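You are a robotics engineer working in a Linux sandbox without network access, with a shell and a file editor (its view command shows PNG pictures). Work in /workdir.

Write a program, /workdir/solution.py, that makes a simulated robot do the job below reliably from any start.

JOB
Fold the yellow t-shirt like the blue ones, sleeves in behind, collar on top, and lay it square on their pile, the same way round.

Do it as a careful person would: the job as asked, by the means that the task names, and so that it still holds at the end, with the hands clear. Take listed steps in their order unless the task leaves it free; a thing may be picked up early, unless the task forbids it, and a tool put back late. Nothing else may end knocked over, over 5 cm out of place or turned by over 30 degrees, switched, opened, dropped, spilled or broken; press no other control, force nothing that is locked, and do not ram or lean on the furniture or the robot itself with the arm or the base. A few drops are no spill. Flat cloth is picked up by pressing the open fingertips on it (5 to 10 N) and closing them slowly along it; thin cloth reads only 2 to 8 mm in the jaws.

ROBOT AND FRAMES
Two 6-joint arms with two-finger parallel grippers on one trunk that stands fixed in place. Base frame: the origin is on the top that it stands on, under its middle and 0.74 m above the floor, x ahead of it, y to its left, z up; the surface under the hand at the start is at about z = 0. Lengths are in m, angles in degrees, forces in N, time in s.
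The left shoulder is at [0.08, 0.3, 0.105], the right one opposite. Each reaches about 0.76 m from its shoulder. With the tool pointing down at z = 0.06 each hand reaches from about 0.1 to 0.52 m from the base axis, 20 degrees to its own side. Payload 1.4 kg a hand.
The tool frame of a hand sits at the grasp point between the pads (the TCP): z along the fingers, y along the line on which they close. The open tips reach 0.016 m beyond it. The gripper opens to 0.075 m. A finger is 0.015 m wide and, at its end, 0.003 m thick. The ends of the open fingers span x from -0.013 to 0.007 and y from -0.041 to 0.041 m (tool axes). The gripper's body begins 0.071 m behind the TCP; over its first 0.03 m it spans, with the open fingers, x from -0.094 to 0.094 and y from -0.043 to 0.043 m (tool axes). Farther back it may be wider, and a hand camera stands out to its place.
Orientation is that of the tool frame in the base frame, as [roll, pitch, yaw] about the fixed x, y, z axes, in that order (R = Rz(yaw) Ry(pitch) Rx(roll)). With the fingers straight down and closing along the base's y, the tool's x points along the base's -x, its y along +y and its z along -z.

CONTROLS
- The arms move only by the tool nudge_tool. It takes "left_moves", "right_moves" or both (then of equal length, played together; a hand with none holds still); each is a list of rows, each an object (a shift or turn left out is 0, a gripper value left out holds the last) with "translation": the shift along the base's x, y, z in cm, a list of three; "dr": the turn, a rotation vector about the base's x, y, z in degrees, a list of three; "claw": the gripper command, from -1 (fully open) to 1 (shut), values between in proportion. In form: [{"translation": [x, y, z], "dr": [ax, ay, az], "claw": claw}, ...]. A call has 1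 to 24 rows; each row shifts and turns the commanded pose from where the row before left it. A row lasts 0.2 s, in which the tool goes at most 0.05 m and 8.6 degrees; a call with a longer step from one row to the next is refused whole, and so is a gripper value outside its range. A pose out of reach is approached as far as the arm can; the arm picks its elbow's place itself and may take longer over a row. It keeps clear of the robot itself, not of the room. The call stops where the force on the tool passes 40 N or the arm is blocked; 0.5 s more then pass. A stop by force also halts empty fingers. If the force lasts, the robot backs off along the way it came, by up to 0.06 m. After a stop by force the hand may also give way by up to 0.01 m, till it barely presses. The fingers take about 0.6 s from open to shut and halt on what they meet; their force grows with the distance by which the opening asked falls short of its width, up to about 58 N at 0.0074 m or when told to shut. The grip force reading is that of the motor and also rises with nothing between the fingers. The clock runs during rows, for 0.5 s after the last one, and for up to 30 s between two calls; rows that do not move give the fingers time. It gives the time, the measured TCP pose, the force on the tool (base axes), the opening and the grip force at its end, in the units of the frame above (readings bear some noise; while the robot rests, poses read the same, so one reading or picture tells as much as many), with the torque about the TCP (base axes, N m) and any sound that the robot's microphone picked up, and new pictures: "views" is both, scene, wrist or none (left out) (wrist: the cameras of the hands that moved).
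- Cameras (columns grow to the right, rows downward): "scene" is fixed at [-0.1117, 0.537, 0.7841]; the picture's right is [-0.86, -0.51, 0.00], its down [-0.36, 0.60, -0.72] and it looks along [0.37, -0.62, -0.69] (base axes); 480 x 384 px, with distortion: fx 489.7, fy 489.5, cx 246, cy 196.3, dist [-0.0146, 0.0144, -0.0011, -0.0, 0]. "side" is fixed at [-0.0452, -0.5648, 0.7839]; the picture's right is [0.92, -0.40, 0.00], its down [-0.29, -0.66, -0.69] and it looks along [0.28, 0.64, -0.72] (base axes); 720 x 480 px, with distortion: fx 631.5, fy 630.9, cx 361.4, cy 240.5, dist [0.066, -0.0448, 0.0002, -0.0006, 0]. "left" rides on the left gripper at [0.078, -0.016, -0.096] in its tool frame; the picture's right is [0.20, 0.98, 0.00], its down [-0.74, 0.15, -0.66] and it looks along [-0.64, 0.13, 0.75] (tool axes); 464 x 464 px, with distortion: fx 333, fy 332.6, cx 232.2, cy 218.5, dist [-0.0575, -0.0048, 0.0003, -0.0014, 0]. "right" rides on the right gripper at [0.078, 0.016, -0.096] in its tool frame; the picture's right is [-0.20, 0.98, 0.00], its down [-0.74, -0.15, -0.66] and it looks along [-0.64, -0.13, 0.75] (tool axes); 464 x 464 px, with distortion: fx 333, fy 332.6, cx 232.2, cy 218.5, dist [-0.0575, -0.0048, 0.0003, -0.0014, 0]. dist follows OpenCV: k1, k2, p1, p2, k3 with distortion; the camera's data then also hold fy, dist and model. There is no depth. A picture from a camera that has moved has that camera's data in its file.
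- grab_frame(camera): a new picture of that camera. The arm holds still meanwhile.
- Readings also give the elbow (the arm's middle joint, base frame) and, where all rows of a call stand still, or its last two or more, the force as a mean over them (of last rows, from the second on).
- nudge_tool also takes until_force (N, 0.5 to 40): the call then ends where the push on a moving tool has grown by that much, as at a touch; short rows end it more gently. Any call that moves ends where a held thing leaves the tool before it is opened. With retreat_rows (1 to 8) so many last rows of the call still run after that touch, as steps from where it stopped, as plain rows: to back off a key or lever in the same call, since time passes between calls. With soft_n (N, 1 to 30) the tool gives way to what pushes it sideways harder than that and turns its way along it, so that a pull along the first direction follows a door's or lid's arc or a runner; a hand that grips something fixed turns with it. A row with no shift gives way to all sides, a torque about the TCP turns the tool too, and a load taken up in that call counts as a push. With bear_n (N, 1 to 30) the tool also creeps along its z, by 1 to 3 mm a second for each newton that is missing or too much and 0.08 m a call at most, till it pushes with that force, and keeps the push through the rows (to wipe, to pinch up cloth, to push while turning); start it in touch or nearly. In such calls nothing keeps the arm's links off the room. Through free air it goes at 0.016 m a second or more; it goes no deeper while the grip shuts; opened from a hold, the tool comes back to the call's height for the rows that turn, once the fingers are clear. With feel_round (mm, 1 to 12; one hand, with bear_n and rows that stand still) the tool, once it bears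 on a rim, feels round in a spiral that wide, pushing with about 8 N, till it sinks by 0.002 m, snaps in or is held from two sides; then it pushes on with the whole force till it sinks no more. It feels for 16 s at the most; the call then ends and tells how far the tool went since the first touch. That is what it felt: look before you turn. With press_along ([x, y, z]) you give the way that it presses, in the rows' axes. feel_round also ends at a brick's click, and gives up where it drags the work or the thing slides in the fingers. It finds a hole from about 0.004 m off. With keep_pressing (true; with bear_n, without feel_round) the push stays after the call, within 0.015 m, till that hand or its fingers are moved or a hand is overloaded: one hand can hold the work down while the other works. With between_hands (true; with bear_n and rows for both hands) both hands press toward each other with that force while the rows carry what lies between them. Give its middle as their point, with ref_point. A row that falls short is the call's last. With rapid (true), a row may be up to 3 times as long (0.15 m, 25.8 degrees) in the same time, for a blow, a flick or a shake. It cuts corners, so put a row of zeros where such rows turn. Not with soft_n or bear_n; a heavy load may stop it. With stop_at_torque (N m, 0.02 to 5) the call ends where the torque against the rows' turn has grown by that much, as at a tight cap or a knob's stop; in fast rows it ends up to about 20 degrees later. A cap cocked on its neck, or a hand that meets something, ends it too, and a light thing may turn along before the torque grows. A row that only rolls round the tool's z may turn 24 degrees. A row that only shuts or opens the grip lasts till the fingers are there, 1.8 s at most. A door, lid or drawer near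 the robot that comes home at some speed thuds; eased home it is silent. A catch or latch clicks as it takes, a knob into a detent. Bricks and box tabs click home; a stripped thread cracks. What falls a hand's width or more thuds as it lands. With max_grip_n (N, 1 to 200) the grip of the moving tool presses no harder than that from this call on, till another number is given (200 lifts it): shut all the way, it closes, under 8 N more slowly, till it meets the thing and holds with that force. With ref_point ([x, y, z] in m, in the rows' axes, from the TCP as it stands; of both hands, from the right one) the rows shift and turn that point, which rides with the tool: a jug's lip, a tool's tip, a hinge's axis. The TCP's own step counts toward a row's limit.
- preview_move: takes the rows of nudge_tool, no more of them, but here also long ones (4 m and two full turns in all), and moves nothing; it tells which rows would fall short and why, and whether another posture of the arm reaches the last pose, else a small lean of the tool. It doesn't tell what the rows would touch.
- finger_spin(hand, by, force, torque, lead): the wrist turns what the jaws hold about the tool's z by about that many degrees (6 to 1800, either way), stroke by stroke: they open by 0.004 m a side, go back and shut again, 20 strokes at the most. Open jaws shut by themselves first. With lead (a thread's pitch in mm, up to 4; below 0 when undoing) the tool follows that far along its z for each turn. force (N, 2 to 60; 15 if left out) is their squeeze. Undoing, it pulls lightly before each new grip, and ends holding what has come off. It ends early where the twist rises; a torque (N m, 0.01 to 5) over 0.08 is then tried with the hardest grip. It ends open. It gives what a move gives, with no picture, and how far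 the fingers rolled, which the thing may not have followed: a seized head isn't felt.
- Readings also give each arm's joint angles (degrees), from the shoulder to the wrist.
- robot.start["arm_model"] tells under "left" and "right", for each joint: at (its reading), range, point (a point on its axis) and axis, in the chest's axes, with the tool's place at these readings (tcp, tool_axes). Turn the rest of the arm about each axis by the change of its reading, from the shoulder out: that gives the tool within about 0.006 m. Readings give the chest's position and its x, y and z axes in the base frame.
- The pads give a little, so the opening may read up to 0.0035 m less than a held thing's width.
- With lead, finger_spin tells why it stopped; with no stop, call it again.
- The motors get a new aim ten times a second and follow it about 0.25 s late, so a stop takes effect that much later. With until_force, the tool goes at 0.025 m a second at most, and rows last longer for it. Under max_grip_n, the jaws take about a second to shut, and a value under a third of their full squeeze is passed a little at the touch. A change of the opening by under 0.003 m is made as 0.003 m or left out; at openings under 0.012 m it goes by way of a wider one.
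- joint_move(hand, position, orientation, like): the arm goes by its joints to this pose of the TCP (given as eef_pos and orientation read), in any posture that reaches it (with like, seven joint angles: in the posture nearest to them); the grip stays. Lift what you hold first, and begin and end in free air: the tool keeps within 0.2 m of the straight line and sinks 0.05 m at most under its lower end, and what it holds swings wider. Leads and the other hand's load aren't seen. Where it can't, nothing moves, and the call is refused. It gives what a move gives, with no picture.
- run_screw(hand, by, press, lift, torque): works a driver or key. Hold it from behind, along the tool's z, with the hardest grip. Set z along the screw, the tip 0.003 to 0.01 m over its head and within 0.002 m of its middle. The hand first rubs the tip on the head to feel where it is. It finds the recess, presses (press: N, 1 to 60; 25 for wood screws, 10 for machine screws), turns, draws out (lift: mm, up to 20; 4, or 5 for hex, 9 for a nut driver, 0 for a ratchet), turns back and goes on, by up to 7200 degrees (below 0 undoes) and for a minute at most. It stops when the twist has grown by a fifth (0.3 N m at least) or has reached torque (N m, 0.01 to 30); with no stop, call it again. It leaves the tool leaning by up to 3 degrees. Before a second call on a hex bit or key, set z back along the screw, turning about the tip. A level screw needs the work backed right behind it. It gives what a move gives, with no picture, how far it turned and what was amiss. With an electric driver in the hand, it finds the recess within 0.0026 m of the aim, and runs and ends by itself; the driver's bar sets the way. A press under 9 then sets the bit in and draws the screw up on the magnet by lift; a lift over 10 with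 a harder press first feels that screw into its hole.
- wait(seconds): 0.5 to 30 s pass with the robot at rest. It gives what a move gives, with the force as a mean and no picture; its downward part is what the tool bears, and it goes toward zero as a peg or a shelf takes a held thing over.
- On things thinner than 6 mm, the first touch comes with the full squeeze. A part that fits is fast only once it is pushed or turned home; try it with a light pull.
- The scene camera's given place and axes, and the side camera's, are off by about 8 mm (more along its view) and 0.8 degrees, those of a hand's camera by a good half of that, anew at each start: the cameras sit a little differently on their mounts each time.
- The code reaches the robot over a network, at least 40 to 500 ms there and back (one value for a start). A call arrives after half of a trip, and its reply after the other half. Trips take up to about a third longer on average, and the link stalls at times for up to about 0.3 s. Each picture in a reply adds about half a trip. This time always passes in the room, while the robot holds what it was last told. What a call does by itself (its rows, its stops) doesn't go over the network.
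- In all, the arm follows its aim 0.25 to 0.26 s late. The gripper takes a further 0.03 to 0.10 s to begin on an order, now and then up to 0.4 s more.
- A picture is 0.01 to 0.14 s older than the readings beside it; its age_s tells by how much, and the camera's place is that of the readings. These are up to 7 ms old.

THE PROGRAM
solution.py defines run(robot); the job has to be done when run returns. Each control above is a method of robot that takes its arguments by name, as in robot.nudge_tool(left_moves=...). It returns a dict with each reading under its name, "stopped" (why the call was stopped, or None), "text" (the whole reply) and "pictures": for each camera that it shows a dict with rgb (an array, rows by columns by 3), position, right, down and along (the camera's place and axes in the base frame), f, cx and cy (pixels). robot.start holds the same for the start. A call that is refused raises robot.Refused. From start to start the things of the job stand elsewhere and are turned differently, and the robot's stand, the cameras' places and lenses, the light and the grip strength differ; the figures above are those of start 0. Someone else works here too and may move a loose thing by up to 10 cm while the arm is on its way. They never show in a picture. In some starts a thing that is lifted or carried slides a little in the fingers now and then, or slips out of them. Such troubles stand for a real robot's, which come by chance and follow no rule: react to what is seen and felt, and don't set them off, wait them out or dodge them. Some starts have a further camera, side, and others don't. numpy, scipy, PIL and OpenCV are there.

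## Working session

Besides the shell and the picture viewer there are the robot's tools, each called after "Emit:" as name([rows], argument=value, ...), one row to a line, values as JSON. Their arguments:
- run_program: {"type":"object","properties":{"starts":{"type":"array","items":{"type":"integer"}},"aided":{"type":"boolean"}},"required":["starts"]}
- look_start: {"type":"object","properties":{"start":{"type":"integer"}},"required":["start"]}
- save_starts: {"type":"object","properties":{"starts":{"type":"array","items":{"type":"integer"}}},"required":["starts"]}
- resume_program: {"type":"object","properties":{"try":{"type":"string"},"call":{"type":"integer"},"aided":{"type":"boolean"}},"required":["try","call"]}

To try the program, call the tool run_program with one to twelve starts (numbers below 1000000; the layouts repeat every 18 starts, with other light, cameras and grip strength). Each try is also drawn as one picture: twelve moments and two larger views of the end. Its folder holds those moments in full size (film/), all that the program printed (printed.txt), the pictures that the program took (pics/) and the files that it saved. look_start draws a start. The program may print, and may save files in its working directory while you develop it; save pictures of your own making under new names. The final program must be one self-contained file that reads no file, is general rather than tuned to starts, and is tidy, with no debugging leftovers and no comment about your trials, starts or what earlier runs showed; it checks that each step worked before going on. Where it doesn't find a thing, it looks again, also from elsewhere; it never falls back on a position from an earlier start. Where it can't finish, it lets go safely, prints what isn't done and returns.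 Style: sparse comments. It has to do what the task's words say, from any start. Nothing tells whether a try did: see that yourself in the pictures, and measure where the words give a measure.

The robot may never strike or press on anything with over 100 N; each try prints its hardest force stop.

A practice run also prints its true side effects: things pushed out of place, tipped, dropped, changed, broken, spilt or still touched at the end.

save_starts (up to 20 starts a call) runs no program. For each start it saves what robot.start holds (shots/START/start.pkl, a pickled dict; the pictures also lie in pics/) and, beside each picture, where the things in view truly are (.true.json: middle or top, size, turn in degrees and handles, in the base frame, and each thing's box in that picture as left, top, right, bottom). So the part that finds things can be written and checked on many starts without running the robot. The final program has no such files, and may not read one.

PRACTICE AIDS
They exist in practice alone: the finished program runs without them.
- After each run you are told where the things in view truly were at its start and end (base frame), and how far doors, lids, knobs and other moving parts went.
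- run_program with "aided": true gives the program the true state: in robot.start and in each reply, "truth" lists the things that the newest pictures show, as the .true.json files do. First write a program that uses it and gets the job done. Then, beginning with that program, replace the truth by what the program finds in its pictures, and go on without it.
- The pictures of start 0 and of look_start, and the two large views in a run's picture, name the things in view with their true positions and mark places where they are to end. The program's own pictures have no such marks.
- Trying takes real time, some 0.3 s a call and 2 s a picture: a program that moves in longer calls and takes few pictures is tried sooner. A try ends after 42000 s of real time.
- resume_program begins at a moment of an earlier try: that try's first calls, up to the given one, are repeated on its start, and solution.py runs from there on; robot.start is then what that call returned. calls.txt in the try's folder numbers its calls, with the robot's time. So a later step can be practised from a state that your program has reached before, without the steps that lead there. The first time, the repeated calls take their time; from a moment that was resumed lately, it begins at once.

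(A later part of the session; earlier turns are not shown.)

View /workdir/v/a.png

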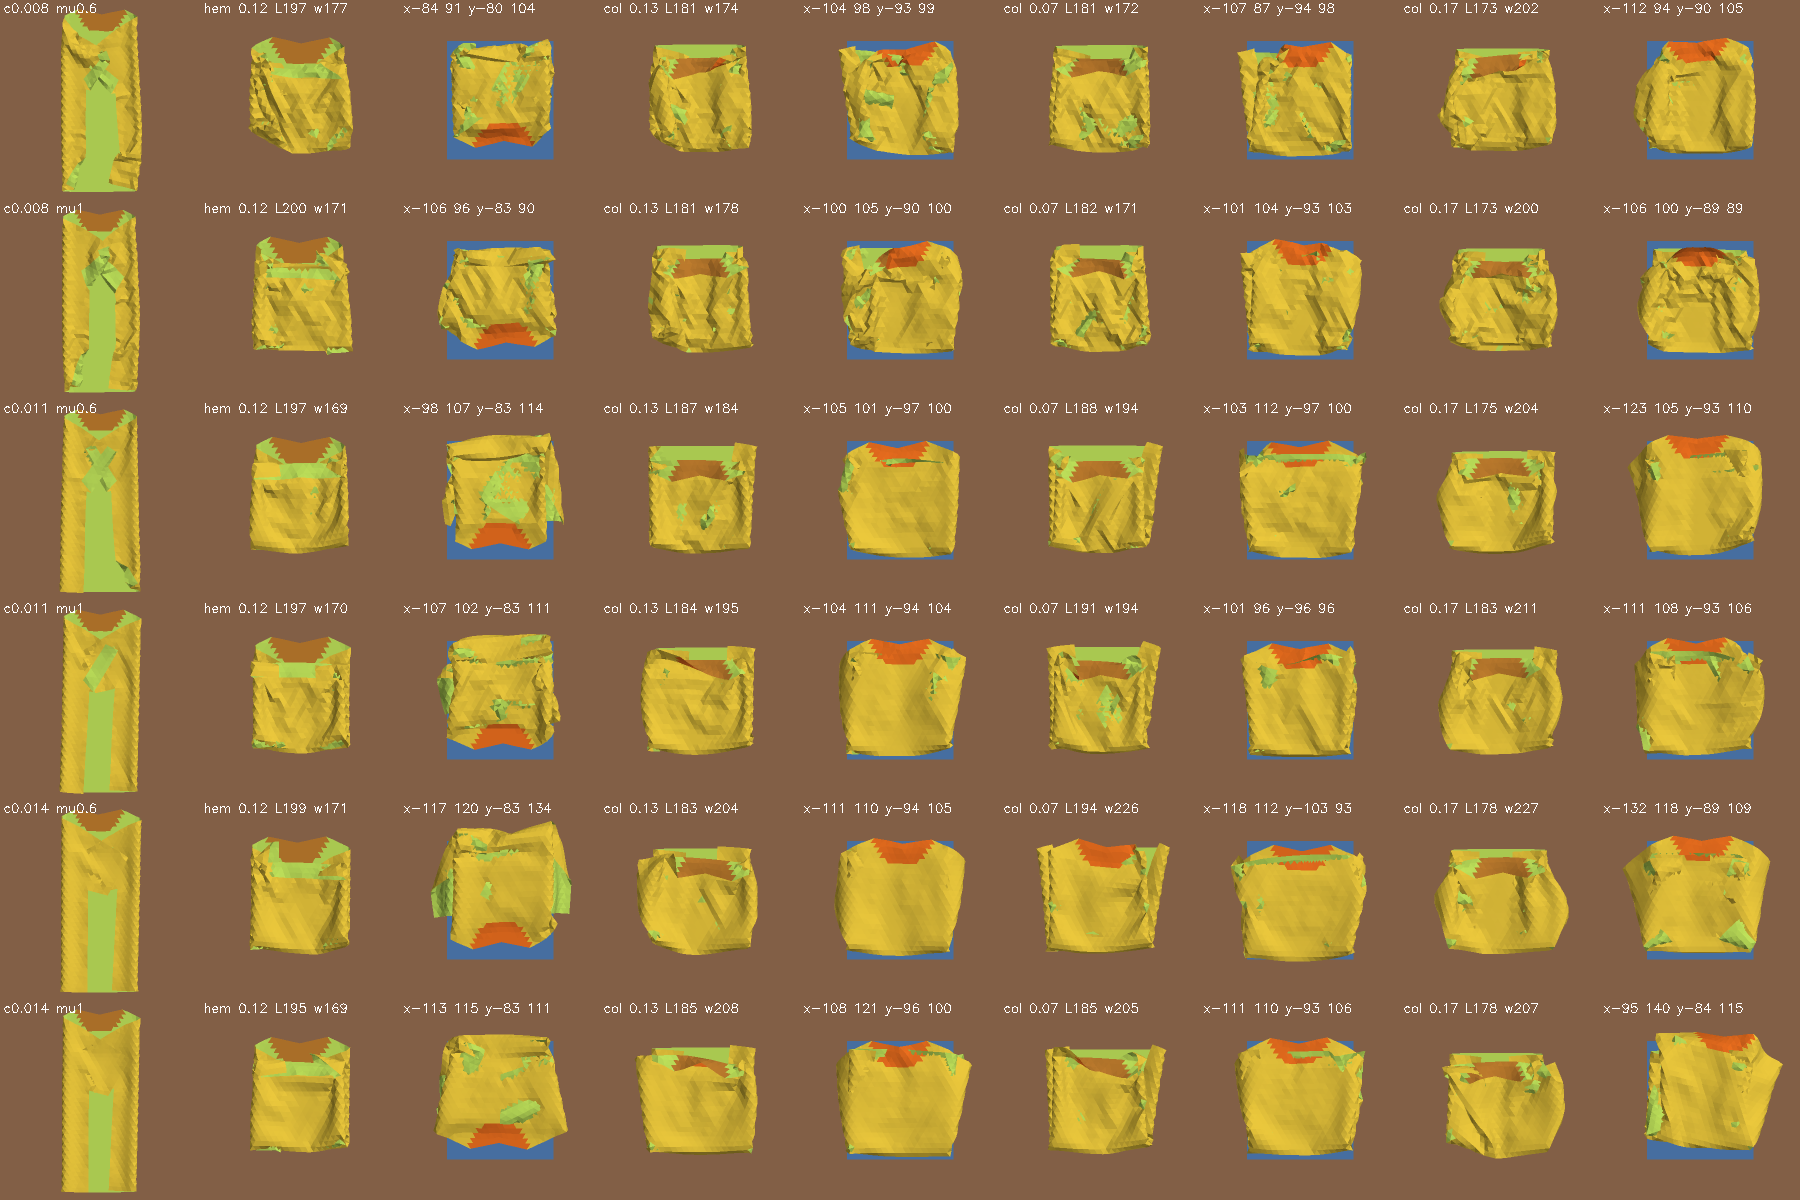

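```bash
cd /workdir; cat src/a_kin.py src/b_plan.py
```

```text
"""Spreads the yellow t-shirt, folds it and lays it on the pile of blue ones."""
from itertools import combinations, product

import cv2
import numpy as np
from scipy import ndimage
from scipy.optimize import least_squares, minimize
from scipy.spatial.transform import Rotation as Rot

HANDS = ('left', 'right')
SIDE = {'left': 1, 'right': -1}
UP = np.array([0, 0, 1.])


class Unfinished(Exception):
    pass


def unit(v):
    v = np.asarray(v, float)
    return v / (np.linalg.norm(v, axis=-1, keepdims=True) + 1e-12)


def dist(a, b):
    return np.linalg.norm(np.asarray(a) - b, axis=-1)


def dot(a, b):
    return (a * b).sum(-1)


def heading(a):
    return np.stack([np.cos(a), np.sin(a)], -1)


def angle(v):
    return np.arctan2(v[..., 1], v[..., 0])


def across(v):
    return np.stack([-v[..., 1], v[..., 0]], -1)


def wrap(a, period=2 * np.pi):
    return (a + period / 2) % period - period / 2


def at(p, z=0.):
    p = np.asarray(p, float)
    return np.stack(np.broadcast_arrays(p[..., 0], p[..., 1], z), -1)


# Arm geometry. Joint angles are in degrees, without the fixed third reading.

LOW = np.array([-148, -88, 24, -88, 2, -118.])
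HIGH = np.array([173, 118, 175, 88, 178, 118.])
UPPER_ARM, FOREARM, CRANK, WRIST = .264, .245, .06, .074
HAND = np.array([.044, 0, .1663])
TIP = np.array([-.003, 0, .016])
HAND_BALLS = np.array([[-.005, 0, -.002], [-.012, 0, -.045], [-.074, .026, -.076], [-.074, -.026, -.076],
                       [-.015, 0, -.088], [-.045, 0, -.13], [.04, 0, -.105], [.08, 0, -.11]])
RADII = np.array([.02, .03, .021, .021, .04, .033, .018, .023, .028, .05, .06, .05, .05, .06] + [.046] * 3 + [.06] * 3)
BULK = np.array([.021, .021, .04, .03, .018, .025, .025, .04, .04])
BASE = np.array([.05, .122, .062])
POLE = np.array([[-.01, 0, .03, .068], [-.012, 0, .086, .048]] + [[-.022 * i, 0, .1 + .05 * i, .034] for i in range(1, 10)])


def foot(h):
    return np.array([.06, .3 * SIDE[h], .105])


def forward(h, q):
    """TCP position, tool axes, and the shoulder, elbow, two wrist centres and wrist bracket."""
    s = SIDE[h]
    q = np.radians(q)[..., None]
    out = at(heading(-s * q[..., 0, 0]))
    left = np.cross(UP, out)

    def link(a):
        return np.sin(a) * out + np.cos(a) * UP

    shoulder = foot(h) + .02 * out
    elbow = shoulder + UPPER_ARM * link(q[..., 1, :])
    a = q[..., 1, :] + q[..., 2, :]
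    wrist = elbow + FOREARM * link(a) + CRANK * link(a - np.pi / 2)
    a = a + q[..., 3, :]
    palm = wrist + WRIST * link(a)
    b, c = s * (q[..., 4, :] - np.pi / 2), -s * q[..., 5, :]
    z, x = np.cos(b) * link(a) + np.sin(b) * left, link(a + np.pi / 2)
    x = np.cos(c) * x + np.sin(c) * np.cross(z, x)
    R = np.stack([x, np.cross(z, x), z], -1)
    bracket = palm + .02 * link(a) + .078 * link(a - np.pi / 2)
    return palm + R @ HAND, R, np.stack([shoulder, elbow, wrist, palm, bracket], -2)


def inverse(h, p, R):
    """Joint angles for a TCP pose; out of reach, the elbow comes out straight."""
    s, z = SIDE[h], R[..., 2]
    w = p - R @ HAND - foot(h)
    out = at(heading(angle(w)))
    b = np.arcsin(np.clip(dot(z, np.cross(UP, out)), -1, 1))
    a = (np.arctan2(dot(z, out), z[..., 2]) + 1.2) % (2 * np.pi) - 1.2
    r, t = dot(w, out) - .02 - WRIST * np.sin(a), w[..., 2] - WRIST * np.cos(a)
    fore = np.hypot(FOREARM, CRANK)
    k = np.arccos(np.clip((r * r + t * t - UPPER_ARM ** 2 - fore ** 2) / (2 * UPPER_ARM * fore), -1, 1))
    q1 = np.arctan2(r, t) - np.arctan2(fore * np.sin(k), UPPER_ARM + fore * np.cos(k))
    q2 = k + np.arctan2(CRANK, FOREARM)
    x = np.cos(a)[..., None] * out - np.sin(a)[..., None] * UP
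    c = np.arctan2(dot(R[..., 0], np.cross(z, x)), dot(R[..., 0], x))
    return np.degrees(np.stack([-s * angle(w), q1, q2, a - q1 - q2, s * b + np.pi / 2, -s * c], -1))


def slack(q):
    return np.minimum(q - LOW, HIGH - q)


def balls(p, R, joints):
    shoulder, elbow, wrist, palm, bracket = np.moveaxis(joints, -2, 0)
    arm = [bracket, palm, wrist] + [wrist + (elbow - wrist) * t for t in (.25, .5, .75)]
    arm += [elbow + (shoulder - elbow) * t for t in (0, .28, .56, .82, 1)] + [shoulder - .06 * UP]
    return np.concatenate([p[..., None, :] + HAND_BALLS @ np.swapaxes(R, -1, -2), np.stack(arm, -2)], -2)


def gaps_between(a, b):
    return (dist(a[..., :, None, :], b[..., None, :, :]) - RADII[:, None] - RADII).min(-1)


def gap_to_bases(p):
    d = np.stack([abs(p[..., 0] - .06), abs(abs(p[..., 1]) - .3), p[..., 2]], -1) - BASE
    return dist(np.maximum(d, 0), 0) + np.minimum(d.max(-1), 0)


def gaps_to_body(a):
    pole = (dist(a[..., :14, None, :], POLE[:, :3]) - RADII[:14, None] - POLE[:, 3]).min(-1)
    own = (dist(a[..., :9, None, :], a[..., None, 15:, :]) - RADII[:9, None] - RADII[15:]).min(-1)
    return np.concatenate([pole, own, gap_to_bases(a[..., :9, :]) - RADII[:9]], -1)


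# Motion planning. A move is a list of key poses for both hands, solved together in joint space.

PARKED = np.array([-25, -35, 100, 60, 90, 0.])
MARGIN = .012


def key(tip=None, jaws=None, firm=0, floor=-1., give=1e3, lean=None):
    """Fingertip place, closing direction and finger direction wanted of a hand, with their weights."""
    placed = tip is not None
    weights = np.array([(200, 2, 2, 1.), (1e3, 15, 4, 2), (1e3, 50, 4, 2)][firm] if lean is None else
                       [(200, 3, 5, 2.), (1e3, 6, 7, 2), (1e3, 50, 7, 2)][firm]) * placed
    weights[2] *= jaws is not None
    return np.r_[tip if placed else UP, (1, 0) if jaws is None else unit(jaws), -UP if lean is None else unit(lean),
                 weights, floor, PARKED, 1 / give]


def idle():
    return key(floor=.14, give=25)


def hinge(x):
    return np.maximum(x, 0)


def aim_errors(q, R, k):
    y = R[..., 1]
    return np.concatenate([k[..., 9:10] * y[..., 2:], k[..., 10:11] * dot(y[..., :2], across(k[..., 3:5]))[..., None],
                           k[..., 11:12] * (R[..., 2] - k[..., 5:8]), hinge(8 - slack(q)),
                           hinge(50 - q[..., 2:3]) / 10], -1)


def arm_errors(h, q, k, ground, margin):
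    p, R, joints = forward(h, q)
    tip, b = p + R @ TIP, balls(p, R, joints)
    low = ground(b[..., 2:11, :2], BULK) + BULK + .012 - b[..., 2:11, 2]
    errors = [k[..., 8:9] * (tip - k[..., :3]), aim_errors(q, R, k), 200 * hinge(k[..., 12:13] - tip[..., 2:]),
              (q - k[..., 13:19]) * k[..., 19:], 300 * hinge(margin - gaps_to_body(b)), 300 * hinge(low),
              300 * hinge(.04 - dot(joints[..., 3, :] - foot(h), unit(joints[..., 0, :] - foot(h))))[..., None]]
    return np.concatenate(errors, -1), b


def refine(Q, keys, ground, margin, ends=(None, None), stride=35):
    """Levenberg-Marquardt on all key poses at once. Q is keys by 12 joint angles."""
    n = len(Q)
    steps = np.diff(np.eye(n + 2), axis=0)[(ends[0] is None):n + 1 - (ends[1] is None)] / stride
    pads = [np.zeros(12) if e is None else e for e in ends]

    def errors(Q):
        (e1, b1), (e2, b2) = (arm_errors(h, Q[..., 6 * i:6 * i + 6], keys[h], ground, margin)
                              for i, h in enumerate(HANDS))
        return np.concatenate([e1, e2, 300 * hinge(margin - gaps_between(b1, b2))], -1)

    def jerks(Q):
        return steps @ np.vstack([pads[0], Q, pads[1]])

    def total(Q):
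        return (errors(Q) ** 2).sum() + (jerks(Q) ** 2).sum()

    smooth = np.kron(steps[:, 1:-1].T @ steps[:, 1:-1], np.eye(12))
    cost, damping = total(Q), .01
    for _ in range(25):
        e = errors(Q + np.vstack([np.zeros(12), .02 * np.eye(12)])[:, None])
        J = (e[1:] - e[0]).transpose(1, 0, 2) / .02
        H = smooth.copy()
        for i in range(n):
            H[12 * i:12 * i + 12, 12 * i:12 * i + 12] += J[i] @ J[i].T
        slope = (np.einsum('nij,nj->ni', J, e[0]) + steps[:, 1:-1].T @ jerks(Q)).ravel()
        for _ in range(7):
            trial = Q - np.linalg.solve(H + damping * np.eye(12 * n), slope).reshape(n, 12)
            gain = cost - total(trial)
            if gain > 0:
                Q, cost, damping = trial, cost - gain, damping / 4
                break
            damping *= 5
        if gain < .002 * cost and damping < .01 or gain <= 0:
            break
    return Q, cost


def tool_axes(jaws, tilt, lean=0., towards=None):
    """Fingers down and closing along the azimuth `jaws`, tilted about that line, then leant towards a heading."""
    y = at(heading(jaws))
    z = np.sin(tilt)[..., None] * np.cross(y, UP) - np.cos(tilt)[..., None] * UP
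    R = np.stack([np.cross(y, z), np.broadcast_to(y, z.shape), z], -1)
    return R if towards is None else Rot.from_rotvec(lean[:, None] * np.cross(towards, UP)).as_matrix() @ R


def guesses(h, keys, twist):
    """Rough joint paths for one hand, one for each way round of the jaws, the better first."""
    keys = [np.r_[k[:3], heading(angle(k[3:5]) + twist), k[5:]] for k in keys]
    turn, tilt, lean = np.radians(list(product(range(-90, 91, 30), range(-50, 81, 10), range(0, 81, 16)))).T
    found = []
    for flip in (0, np.pi):
        path, total = [], 0
        for k in keys:
            if not k[8]:
                path.append(k[13:19])
                continue
            out = unit(at(k[:2] - foot(h)[:2]))
            R = tool_axes((angle(k[3:5]) if k[10] else angle(out) + np.pi / 2) + flip + turn, tilt, lean, out)
            q = inverse(h, k[:3] - R @ TIP, R)
            cost = (aim_errors(q, R, k) ** 2).sum(-1) + (((q - path[-1]) / 35) ** 2).sum(-1) if path else \
                (aim_errors(q, R, k) ** 2).sum(-1) + turn ** 2
            path.append(q[cost.argmin()])
            total += cost.min()
        found.append((total, np.clip(path, LOW, HIGH)))
    found.sort(key=lambda f: f[0])
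    return [path for total, path in found if total < found[0][0] + 25]


def solve(keys, ground, margin, fine=(), close=False):
    """Postures for the keys of one hand or both, with one more halfway to each key listed in `fine`."""
    n = len(next(iter(keys.values())))
    for ks in keys.values():
        for a, b in zip(ks, ks[1:]):
            b[3:5] *= 1 if a[3:5] @ b[3:5] >= 0 else -1
    twists, stride = ((0, .5, -.5), 15) if close else ((0,), 35)
    starts = [np.hstack(pair) for twist in twists for pair in product(
        *(guesses(h, keys[h], twist) if h in keys else [np.tile(PARKED, (n, 1))] for h in HANDS))]
    keys = {h: np.array(keys.get(h, [idle()] * n)) for h in HANDS}
    found = sorted((refine(Q, keys, ground, margin, stride=stride) for Q in starts), key=lambda f: f[1])[:3]
    if len(fine):
        keys = {h: halved(k, fine) for h, k in keys.items()}
        found = [refine(halved(Q, fine), keys, ground, margin, stride=.7 * stride) for Q, _ in found]
    return min(found, key=lambda f: f[1] + 4e4 * hinge(.005 - clearance(between(f[0]))))


def halved(rows, fine):
    return np.insert(rows, fine, (rows[fine - 1] + rows[fine]) / 2, 0)


def between(Q):
    return np.linspace(Q, Q[np.r_[1:len(Q), -1]], 4, endpoint=False)


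def tips(Q):
    poses = [forward(h, Q[..., 6 * i:6 * i + 6]) for i, h in enumerate(HANDS)]
    return np.stack([p + R @ TIP for p, R, _ in poses], -2)


def clearance(Q):
    a, b = (balls(*forward(h, Q[..., 6 * i:6 * i + 6])) for i, h in enumerate(HANDS))
    limits = slack(Q.reshape(-1, 6)).min()
    return min(gaps_between(a, b).min(), gaps_to_body(a).min(), gaps_to_body(b).min(), limits / 200)


def transit(start, end, ground, margin):
    """A clear joint path between two postures in free air."""
    n = int(abs(end - start).max() / 14) + 3
    t = np.linspace(0, 1, n + 2)[1:-1, None]
    heights = np.minimum(tips(start)[:, 2], tips(end)[:, 2])
    keys = {h: np.array([key(floor=min(z, .14))] * n) for h, z in zip(HANDS, heights)}
    found = []
    for detours in ((0, 0), (.5, .5), (.8, 0), (0, .8)):
        bulge = np.repeat(detours, 6) * np.sin(np.pi * t)
        Q = (start + (end - start) * t) * (1 - bulge) + np.tile(PARKED, 2) * bulge
        Q, cost = refine(Q, keys, ground, margin + .004, (start, end), 20)
        lack = hinge(min(.007, clearance(np.array([start, end]))) - clearance(between(np.vstack([start, Q, end]))))
        found.append((cost + 4e4 * lack, Q))
        if lack < .001:
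            break
    return np.vstack([min(found, key=lambda f: f[0])[1], end])


def reach_table():
    """How awkward a level pinch is, by distance from the arm's foot and by the jaws' angle to that line."""
    r, jaws, tilt = np.meshgrid(np.arange(0, 1, .01), np.radians(np.arange(0, 181, 10)),
                                np.radians(np.arange(-28, 37, 4)), indexing='ij')
    cost = 99.
    for turn, flip in product((0, -.3, .3, -.6, .6), (0, np.pi)):
        R = tool_axes(jaws + turn + flip, tilt)
        q = inverse('left', at(foot('left')[:2] + r[..., None] * (1, 0)) - R @ TIP, R)
        awkward = (tilt / .65) ** 2 + 4 * turn ** 2 + hinge(8 - slack(q).min(-1)) / 2
        awkward[:26] += (hinge(MARGIN - gaps_to_body(balls(*forward('left', q[:26]))).min(-1)) / .006) ** 2
        cost = np.minimum(cost, awkward.min(-1))
    r = r[..., 0]
    return cost + (hinge(.2 - r) / .06) ** 2 + (hinge(r - .57) / .025) ** 2


REACH = reach_table()


def reach_cost(h, p, jaws=None):
    out = p - foot(h)[:2]
    turn = 90 + 0 * p[..., 0] if jaws is None else np.degrees(angle(jaws) - angle(out)) % 180
    cost = REACH[np.round(dist(out, 0) * 100).astype(int).clip(0, 99), np.round(turn / 10).astype(int)]
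    cramped = hinge(.15 - dist(p, 0)) / .018, hinge(.08 - p[..., 0]) / .025, hinge(.065 - gap_to_bases(at(p))) / .01
    return cost + sum(c ** 2 for c in cramped)


def crossing_cost(left, right):
    """Grows as the arms, reaching for these two places, come in each other's way."""
    def gap(p, a, b):
        return dist(p, a + (b - a) * np.clip(dot(p - a, b - a) / (dot(b - a, b - a) + 1e-9), 0, 1)[..., None])

    a, b = foot('left')[:2], foot('right')[:2]
    cost = 50 * ((angle(left - a) < angle(right - a)) & (angle(right - b) > angle(left - b)))
    for p, arm in ((left, (b, right)), (right, (a, left))):
        apart = gap(p, *arm)
        cost = cost + np.maximum(hinge(np.clip(.75 * dist(left, right), .08, .16) - apart) / .015,
                                 hinge(.126 + .44 * hinge(dist(*arm) - .43) - apart) / .036) ** 2
    return cost


def holding_cost(hands, places, jaws):
    """Cost of holding one or two places with these hands."""
    cost = sum(reach_cost(*part) for part in zip(hands, places, jaws))
    return cost + (crossing_cost(*(places[hands.index(h)] for h in HANDS)) if len(hands) == 2 else 0)


def choices(count):
    return [HANDS, HANDS[::-1]] if count == 2 else [(h,) for h in HANDS]


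def easiest(*stations):
    """Least cost of taking the same hands through stations of (places, jaws)."""
    return np.minimum(*(sum(holding_cost(hands, *s) for s in stations) for hands in choices(len(stations[0][0]))))


def wrist_turn(h, start, jaws, end, turn):
    """Cost of the wrist's roll for turning the jaws by an angle on the way between two places."""
    bearings = [angle(p - foot(h)[:2]) for p in (start, end)]
    first, roll = wrap(angle(jaws) - bearings[0] + np.pi / 2, np.pi), turn - wrap(bearings[1] - bearings[0])
    most = np.min([np.maximum(abs(first + a), abs(first + a + roll)) for a in (-np.pi, 0, np.pi)], 0)
    return (hinge(most - 1.8) / .1) ** 2
```

```bash
cd /workdir; cat src/c_cam.py
```

```text
# Cameras. Every picture is mapped onto one grid on the table: rows run along x, columns along y.

CELL = .002
ORIGIN = np.array([-.1, -.62])
GRID = ORIGIN + CELL * np.stack(np.mgrid[:430, :620], -1)
TO_STAND = np.minimum(dist(GRID, 0) - .07, gap_to_bases(at(GRID)))
PAST_FINGERS = np.array([(0, 0), (464, 0), (464, 322), (337, 172), (299, 176), (286, 336), (235, 336), (215, 364),
                         (130, 360), (165, 148), (127, 135), (0, 243)])
OPEN_FINGERS = np.array(list(product([-.005], (-.04, .04), (.005, -.035))))
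JOINT_DOUBT = np.array([.4, .5, .5, 2.2, 2.2, 2.4])
PLAY = np.array([.3, .2, .2, .25, .25, .25])


def cells(p):
    return (np.asarray(p)[..., :2] - ORIGIN) / CELL


def lookup(field, p):
    i = ((p - ORIGIN) / CELL + .5).astype(np.int32)
    return field[i[..., 0].clip(0, field.shape[0] - 1), i[..., 1].clip(0, field.shape[1] - 1)]


def fill(*polygons):
    mask = np.zeros(GRID.shape[:2], np.uint8)
    for polygon in polygons:
        cv2.fillPoly(mask, [np.round(cells(polygon)[:, ::-1] * 8).astype(np.int32)], 1, shift=3)
    return mask > 0


def morph(mask, op, radius):
    disc = cv2.getStructuringElement(cv2.MORPH_ELLIPSE, (2 * round(radius / CELL) + 1,) * 2)
    return cv2.morphologyEx(mask.astype(np.uint8), op, disc) > 0


def depth_in(mask):
    """Distance to the mask's edge, positive inside."""
    inside, outside = (cv2.distanceTransform(m.astype(np.uint8), cv2.DIST_L2, 5) for m in (mask, ~mask))
    return np.clip((inside - outside) * CELL, -1, 1)


def largest(mask):
    n, labels, stats, _ = cv2.connectedComponentsWithStats(mask.astype(np.uint8))
    return labels == 1 + stats[1:, 4].argmax() if n > 1 else mask


def blur(a, sigma, weight=None):
    if weight is None:
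        return cv2.GaussianBlur(a.astype(np.float32), (0, 0), sigma)
    return blur(a * weight, sigma) / (blur(weight, sigma) + 1e-4)


def backlash(h, q):
    """The shoulder falls back through its play when the arm's weight lies behind it."""
    p, _, joints = forward(h, q)
    weight = dot(np.array([1.1, .7, .9, .2]) @ (np.vstack([joints[1:4], p]) - joints[0]), unit(joints[0] - foot(h)))
    return np.array([0, -.55 * (weight < 0), 0, 0, 0, 0])


class View:
    def __init__(self, name, reply):
        picture = reply['pictures'][name]
        self.name, self.rgb = name, np.ascontiguousarray(picture['rgb'])
        self.lens = picture['f'], picture.get('fy', picture['f']), picture['cx'], picture['cy']
        self.distortion = picture.get('dist', np.zeros(5))
        u, _, v = np.linalg.svd([picture[k] for k in ('right', 'down', 'along')])
        self.read = self.eye, self.axes = np.array(picture['position'], float), u @ v
        self.open = np.ones(self.rgb.shape[:2], np.uint8)
        if name in HANDS:
            self.joints = np.delete(reply[name + '_joint angles'], 2)
            self.backlash = backlash(name, self.joints)
            outline = (PAST_FINGERS - (232, 0)) * (SIDE[name], 1) + (232, 0)
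            self.open = cv2.fillPoly(0 * self.open, [outline], 1)
        rows, columns = np.indices(self.open.shape)[:, ::4, ::4]
        sight = unit(at(np.stack([columns, rows], -1) - self.lens[2:], self.lens[0])) @ self.axes
        for h in HANDS:
            p, R, joints = forward(h, np.delete(reply[h + '_joint angles'], 2))
            first = 20 * (h == name)
            body = np.vstack([p + OPEN_FINGERS @ R.T, balls(p, R, joints)])[first:] - self.eye
            radii = np.r_[[.03] * 4, RADII.clip(.035, .05)][first:]
            hidden = (hinge(sight @ body.T) ** 2 > dot(body, body) - radii ** 2).any(-1)
            self.open &= cv2.resize(1 - hidden.astype(np.uint8), self.open.shape[::-1])

    def corrected(self, own, arm=None):
        """Camera place and axes, given the errors of this view and of its arm in standard deviations."""
        eye, axes = self.read
        if self.name not in HANDS:
            return eye + .006 * own[:3], axes @ Rot.from_rotvec(.009 * own[3:]).as_matrix()
        p0, R0, _ = forward(self.name, self.joints)
        p, R, _ = forward(self.name, self.joints + JOINT_DOUBT * arm[:6] + PLAY * own + self.backlash)
        mount = Rot.from_rotvec(.005 * arm[12:]).as_matrix()
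        return p + .004 * arm[6:9] + R @ ((eye - p0) @ R0 + .003 * arm[9:12]), axes @ R0 @ mount @ R.T

    def pixels(self, P):
        X = (P - self.eye) @ self.axes.T
        x, y = np.moveaxis(X[..., :2] / np.maximum(X[..., 2:], 1e-3), -1, 0).clip(-1.5, 1.5)
        (k1, k2, p1, p2, k3), (fx, fy, cx, cy), r = self.distortion, self.lens, x * x + y * y
        g = 1 + r * (k1 + r * (k2 + r * k3))
        return (fx * (x * g + 2 * p1 * x * y + p2 * (r + 2 * x * x)) + cx,
                fy * (y * g + p1 * (r + 2 * y * y) + 2 * p2 * x * y) + cy)

    def warp(self, image, P):
        u, v = self.pixels(P)
        return cv2.remap(image, u.astype(np.float32), v.astype(np.float32), cv2.INTER_LINEAR)

    def overhead(self, z=0.):
        """The picture laid on the grid at height z, and where it shows the grid."""
        P = at(GRID, z)
        seen = (self.warp(self.open * 255, P) > 250) & (dist(P, self.eye) < 3 * self.eye[2])
        return self.warp(self.rgb, P), seen & ((P - self.eye) @ self.axes[2] > .05)

    def rays(self, p):
        X = (at(p) - self.eye) @ self.axes.T
        return X / X[:, 2:]


def grain(view):
    """The table's grain as this view shows it, with even contrast."""
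    image, seen = view.overhead()
    r, g, b = np.moveaxis(image.astype(np.float32) + 4, -1, 0)
    wood = morph((r > 1.03 * g) & (g > 1.05 * b) & (b > .42 * g) & (g > 30), cv2.MORPH_CLOSE, .002)
    wood = morph(wood & seen, cv2.MORPH_ERODE, .004)
    shade = np.log(g + b)
    lines = (blur(shade, .9, wood) - blur(shade, 5, wood)) * wood
    return lines / np.sqrt(blur(lines ** 2, 18, wood) + 1e-5), wood


def landmarks(view):
    lines, wood = grain(view)
    sift = cv2.SIFT_create(2500, contrastThreshold=.03, edgeThreshold=25)
    points, looks = sift.detectAndCompute(np.clip(128 + 50 * lines, 0, 255).astype(np.uint8),
                                          morph(wood, cv2.MORPH_ERODE, .004).astype(np.uint8))
    data = np.array([(*k.pt[::-1], np.radians(k.angle), np.log(k.size)) for k in points]).reshape(-1, 4)
    return ORIGIN + CELL * data[:, :2], looks, data[:, 2], data[:, 3]


def pair_up(a, b):
    if min(len(a[0]), len(b[0])) < 15:
        return None
    unlike = (a[1] ** 2).sum(1)[:, None] + (b[1] ** 2).sum(1) - 2 * a[1] @ b[1].T
    for axis in range(2):
        unlike[abs(a[0][:, axis, None] - b[0][:, axis]) > .11] = np.inf
    j = unlike.argmin(1)
    i = np.nonzero((unlike.argmin(0)[j] == np.arange(len(j))) & (unlike.min(1) < 300 ** 2)
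                   & (abs(wrap(a[2] - b[2][j])) < .45) & (abs(a[3] - b[3][j]) < .4))[0]
    if len(i) < 15:
        return None
    _, agree = cv2.findHomography(a[0][i], b[0][j[i]], cv2.RANSAC, .004, maxIters=4000)
    if agree is None or agree.sum() < max(14, .15 * len(i)):
        return None
    i = i[agree.ravel() > 0]
    i = i[np.linspace(0, len(i) - 1, min(len(i), 40)).astype(int)]
    return a[0][i], b[0][j[i]]


def calibrate(views):
    """Bundle adjustment on the table's grain. Returns each arm's errors and moves the views to their true places."""
    marks = [landmarks(v) for v in views]
    links = []
    for i, j in combinations(np.argsort([v.eye[2] for v in views]), 2):
        pair = pair_up(marks[i], marks[j])
        if pair is not None:
            links.append((np.full(len(pair[0]), i), np.full(len(pair[0]), j), views[i].rays(pair[0]),
                          views[j].rays(pair[1])))
    x = np.zeros(30 + 6 * len(views))

    def poses(x):
        arms = dict(zip(HANDS, x[:30].reshape(2, 15)))
        return [v.corrected(own, arms.get(v.name)) for v, own in zip(views, x[30:].reshape(-1, 6))]

    def misfit(flat):
        eyes, axes = flat[:, :3], flat[:, 3:].reshape(-1, 3, 3)
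        d = np.einsum('ni,nij->nj', near_rays, axes[near])
        X = np.einsum('nij,nj->ni', axes[far], eyes[near] - d * eyes[near, 2:] / d[:, 2:] - eyes[far])
        return X[:, :2] / X[:, 2:] - far_rays[:, :2]

    def errors(x):
        return misfit(np.array([np.r_[eye, axes.ravel()] for eye, axes in poses(x)]))

    if links:
        near, far, near_rays, far_rays = map(np.concatenate, zip(*links))
        for i, spread in enumerate((.05, .02, .01, .005, .003, .003, .003)):
            e = errors(x)
            if i in (0, 2):
                J = np.stack([errors(x + d) - e for d in .01 * np.eye(len(x))], -1).reshape(-1, len(x)) / .01
            w = np.repeat(1 / (spread ** 2 + (e ** 2).sum(1) / 2), 2)
            x = x - np.linalg.solve((J.T * w) @ J + np.eye(len(x)), (J.T * w) @ e.ravel() + x)
    for v, (eye, axes) in zip(views, poses(x)):
        v.eye, v.axes = eye, axes
    return dict(zip(HANDS, x[:30].reshape(2, 15)))


def register(view, marks, arm):
    """Takes up the play of the joints by fitting a hand camera's view to the known grain of the table."""
    pair = pair_up(landmarks(view), marks)
    if pair is None:
        return
    rays = view.rays(pair[0])

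    def errors(own):
        view.eye, view.axes = view.corrected(own, arm)
        return np.r_[np.arcsinh((view.rays(pair[1]) - rays)[:, :2].ravel() / .004), own]

    errors(least_squares(errors, np.zeros(6), max_nfev=15).x)


def table_top(views):
    """The convex region in which pairs of views agree on the grain."""
    grains = [grain(v) for v in views]
    agree = np.zeros(GRID.shape[:2], bool)
    for (u, (a, wa)), (v, (b, wb)) in combinations(zip(views, grains), 2):
        if dist(u.eye, v.eye) > .15:
            both = wa & wb
            likeness = blur(a * b * both, 6) / np.sqrt(blur(a * a * both, 6) * blur(b * b * both, 6) + 1e-3)
            agree |= morph((likeness > .62) & both, cv2.MORPH_OPEN, .016)
    agree = largest(morph(agree, cv2.MORPH_DILATE, .02)) & agree
    points = np.vstack([GRID[agree], [(-.05, .36), (-.05, -.36), (.12, .36), (.12, -.36), (.45, 0)]])
    hull = fill(cv2.convexHull(points.astype(np.float32))[:, 0])
    return depth_in(hull) > .022


class Colours:
    """Yellowness, blueness, redness and brightness of a view laid on the grid, set against the table's colour."""

    def __init__(self, view, z):
        image, seen = view.overhead(z)
        r, g, b = np.moveaxis(np.log(blur(image, .6) + 4), -1, 0)
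        glare = image[..., 0] > 250
        wood = seen & ~glare & (r - b > .4) & (g > 3.6) & (g - b - .8 * (r - g) < .6) & (dist(GRID, (.28, 0)) < .38)
        red, warm = (np.median((r - g)[wood]), np.median((g - b)[wood])) if wood.any() else (.3, .45)
        self.red = np.where(glare, hinge(r - g - red), r - g - red)
        self.yellow = (g - b - warm - .8 * self.red - 2.5 * hinge(-.2 - self.red)) * (g > 2.9)
        self.blue, self.light, self.seen = (b - r) * (g > 3.1), g, seen & (image[..., 1] < 250)


def clutter(views):
    """Where things lie that are neither table nor t-shirt."""
    maps = [Colours(v, .015) for v in views]
    odd = sum((abs(m.red) > .17) & (m.yellow < .2) & (m.blue < 0) & m.seen for m in maps)
    odd = (odd > .7 * sum(m.seen for m in maps)) & (odd > 1) & (TO_STAND > .03)
    return morph(morph(odd, cv2.MORPH_CLOSE, .008), cv2.MORPH_OPEN, .018)


class Frame:
    """Axes on the table; also takes arrays of them."""

    def __init__(self, origin, u, v):
        self.origin, self.u, self.v = origin, u, v

    def __call__(self, p):
        return self.origin + self.direction(p)

    def __getitem__(self, i):
        return Frame(self.origin[i], self.u[i], self.v[i])

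    def direction(self, d):
        return d[0] * self.u + d[1] * self.v

    def own(self, p):
        return (p - self.origin) @ np.array([self.u, self.v]).T


def upright(origin, v):
    return Frame(origin, -across(v), v)


def fit_box(points, way):
    """Middle, direction (the one nearest to `way`) and size of the tightest rectangle round nearly all points."""
    turns = heading(angle(way) + np.radians(np.arange(-45, 45, .5)))
    spans = np.array([np.percentile(points @ t.T, (2, 98), axis=0) for t in (across(turns), turns)])
    sizes = (spans[:, 1] - spans[:, 0]) / .96
    best = sizes.prod(0).argmin()
    return spans[..., best].mean(1) @ [across(turns[best]), turns[best]], turns[best], sizes[:, best]


class Pile:
    """The blue pile: middle, direction of the collar, and size across and along that."""
    HEIGHT = .04

    def __init__(self, views, table, way=None):
        levels = [[Colours(v, z) for v in views] for z in (.017, .03)]
        seen = [sum(m.seen for m in maps) for maps in levels]
        blue = [sum((m.blue > .03) & m.seen for m in maps) > .6 * n for maps, n in zip(levels, seen)]
        self.mask = largest(morph(blue[0] & blue[1] & morph(table, cv2.MORPH_DILATE, .05), cv2.MORPH_OPEN, .006))
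        self.whole = self.mask.sum() * CELL ** 2 > .021 and seen[1][morph(self.mask, cv2.MORPH_DILATE, .012)].min() > 0
        if self.whole:
            self.middle, self.way, self.size = fit_box(GRID[self.mask], np.array([1., 0]) if way is None else way)
            if way is None:
                self.middle, self.way, self.size = fit_box(GRID[self.mask], self.collar_way(levels[1]))

    def collar_way(self, tops):
        seams = sum(abs(blur(m.light, .8) - blur(m.light, 2.5)) * m.seen for m in tops)
        seams /= sum(m.seen for m in tops) + .01
        inner = depth_in(self.mask) > .014
        ways = self.way, -self.way, across(self.way), -across(self.way)
        return max(ways, key=lambda d: seams[inner & (dist(GRID, self.middle + .075 * d) < .05)].mean())

    def outside(self, p):
        d = p[..., :2] - self.middle
        return np.maximum(abs(d @ across(self.way)) - self.size[0] / 2, abs(d @ self.way) - self.size[1] / 2)
```

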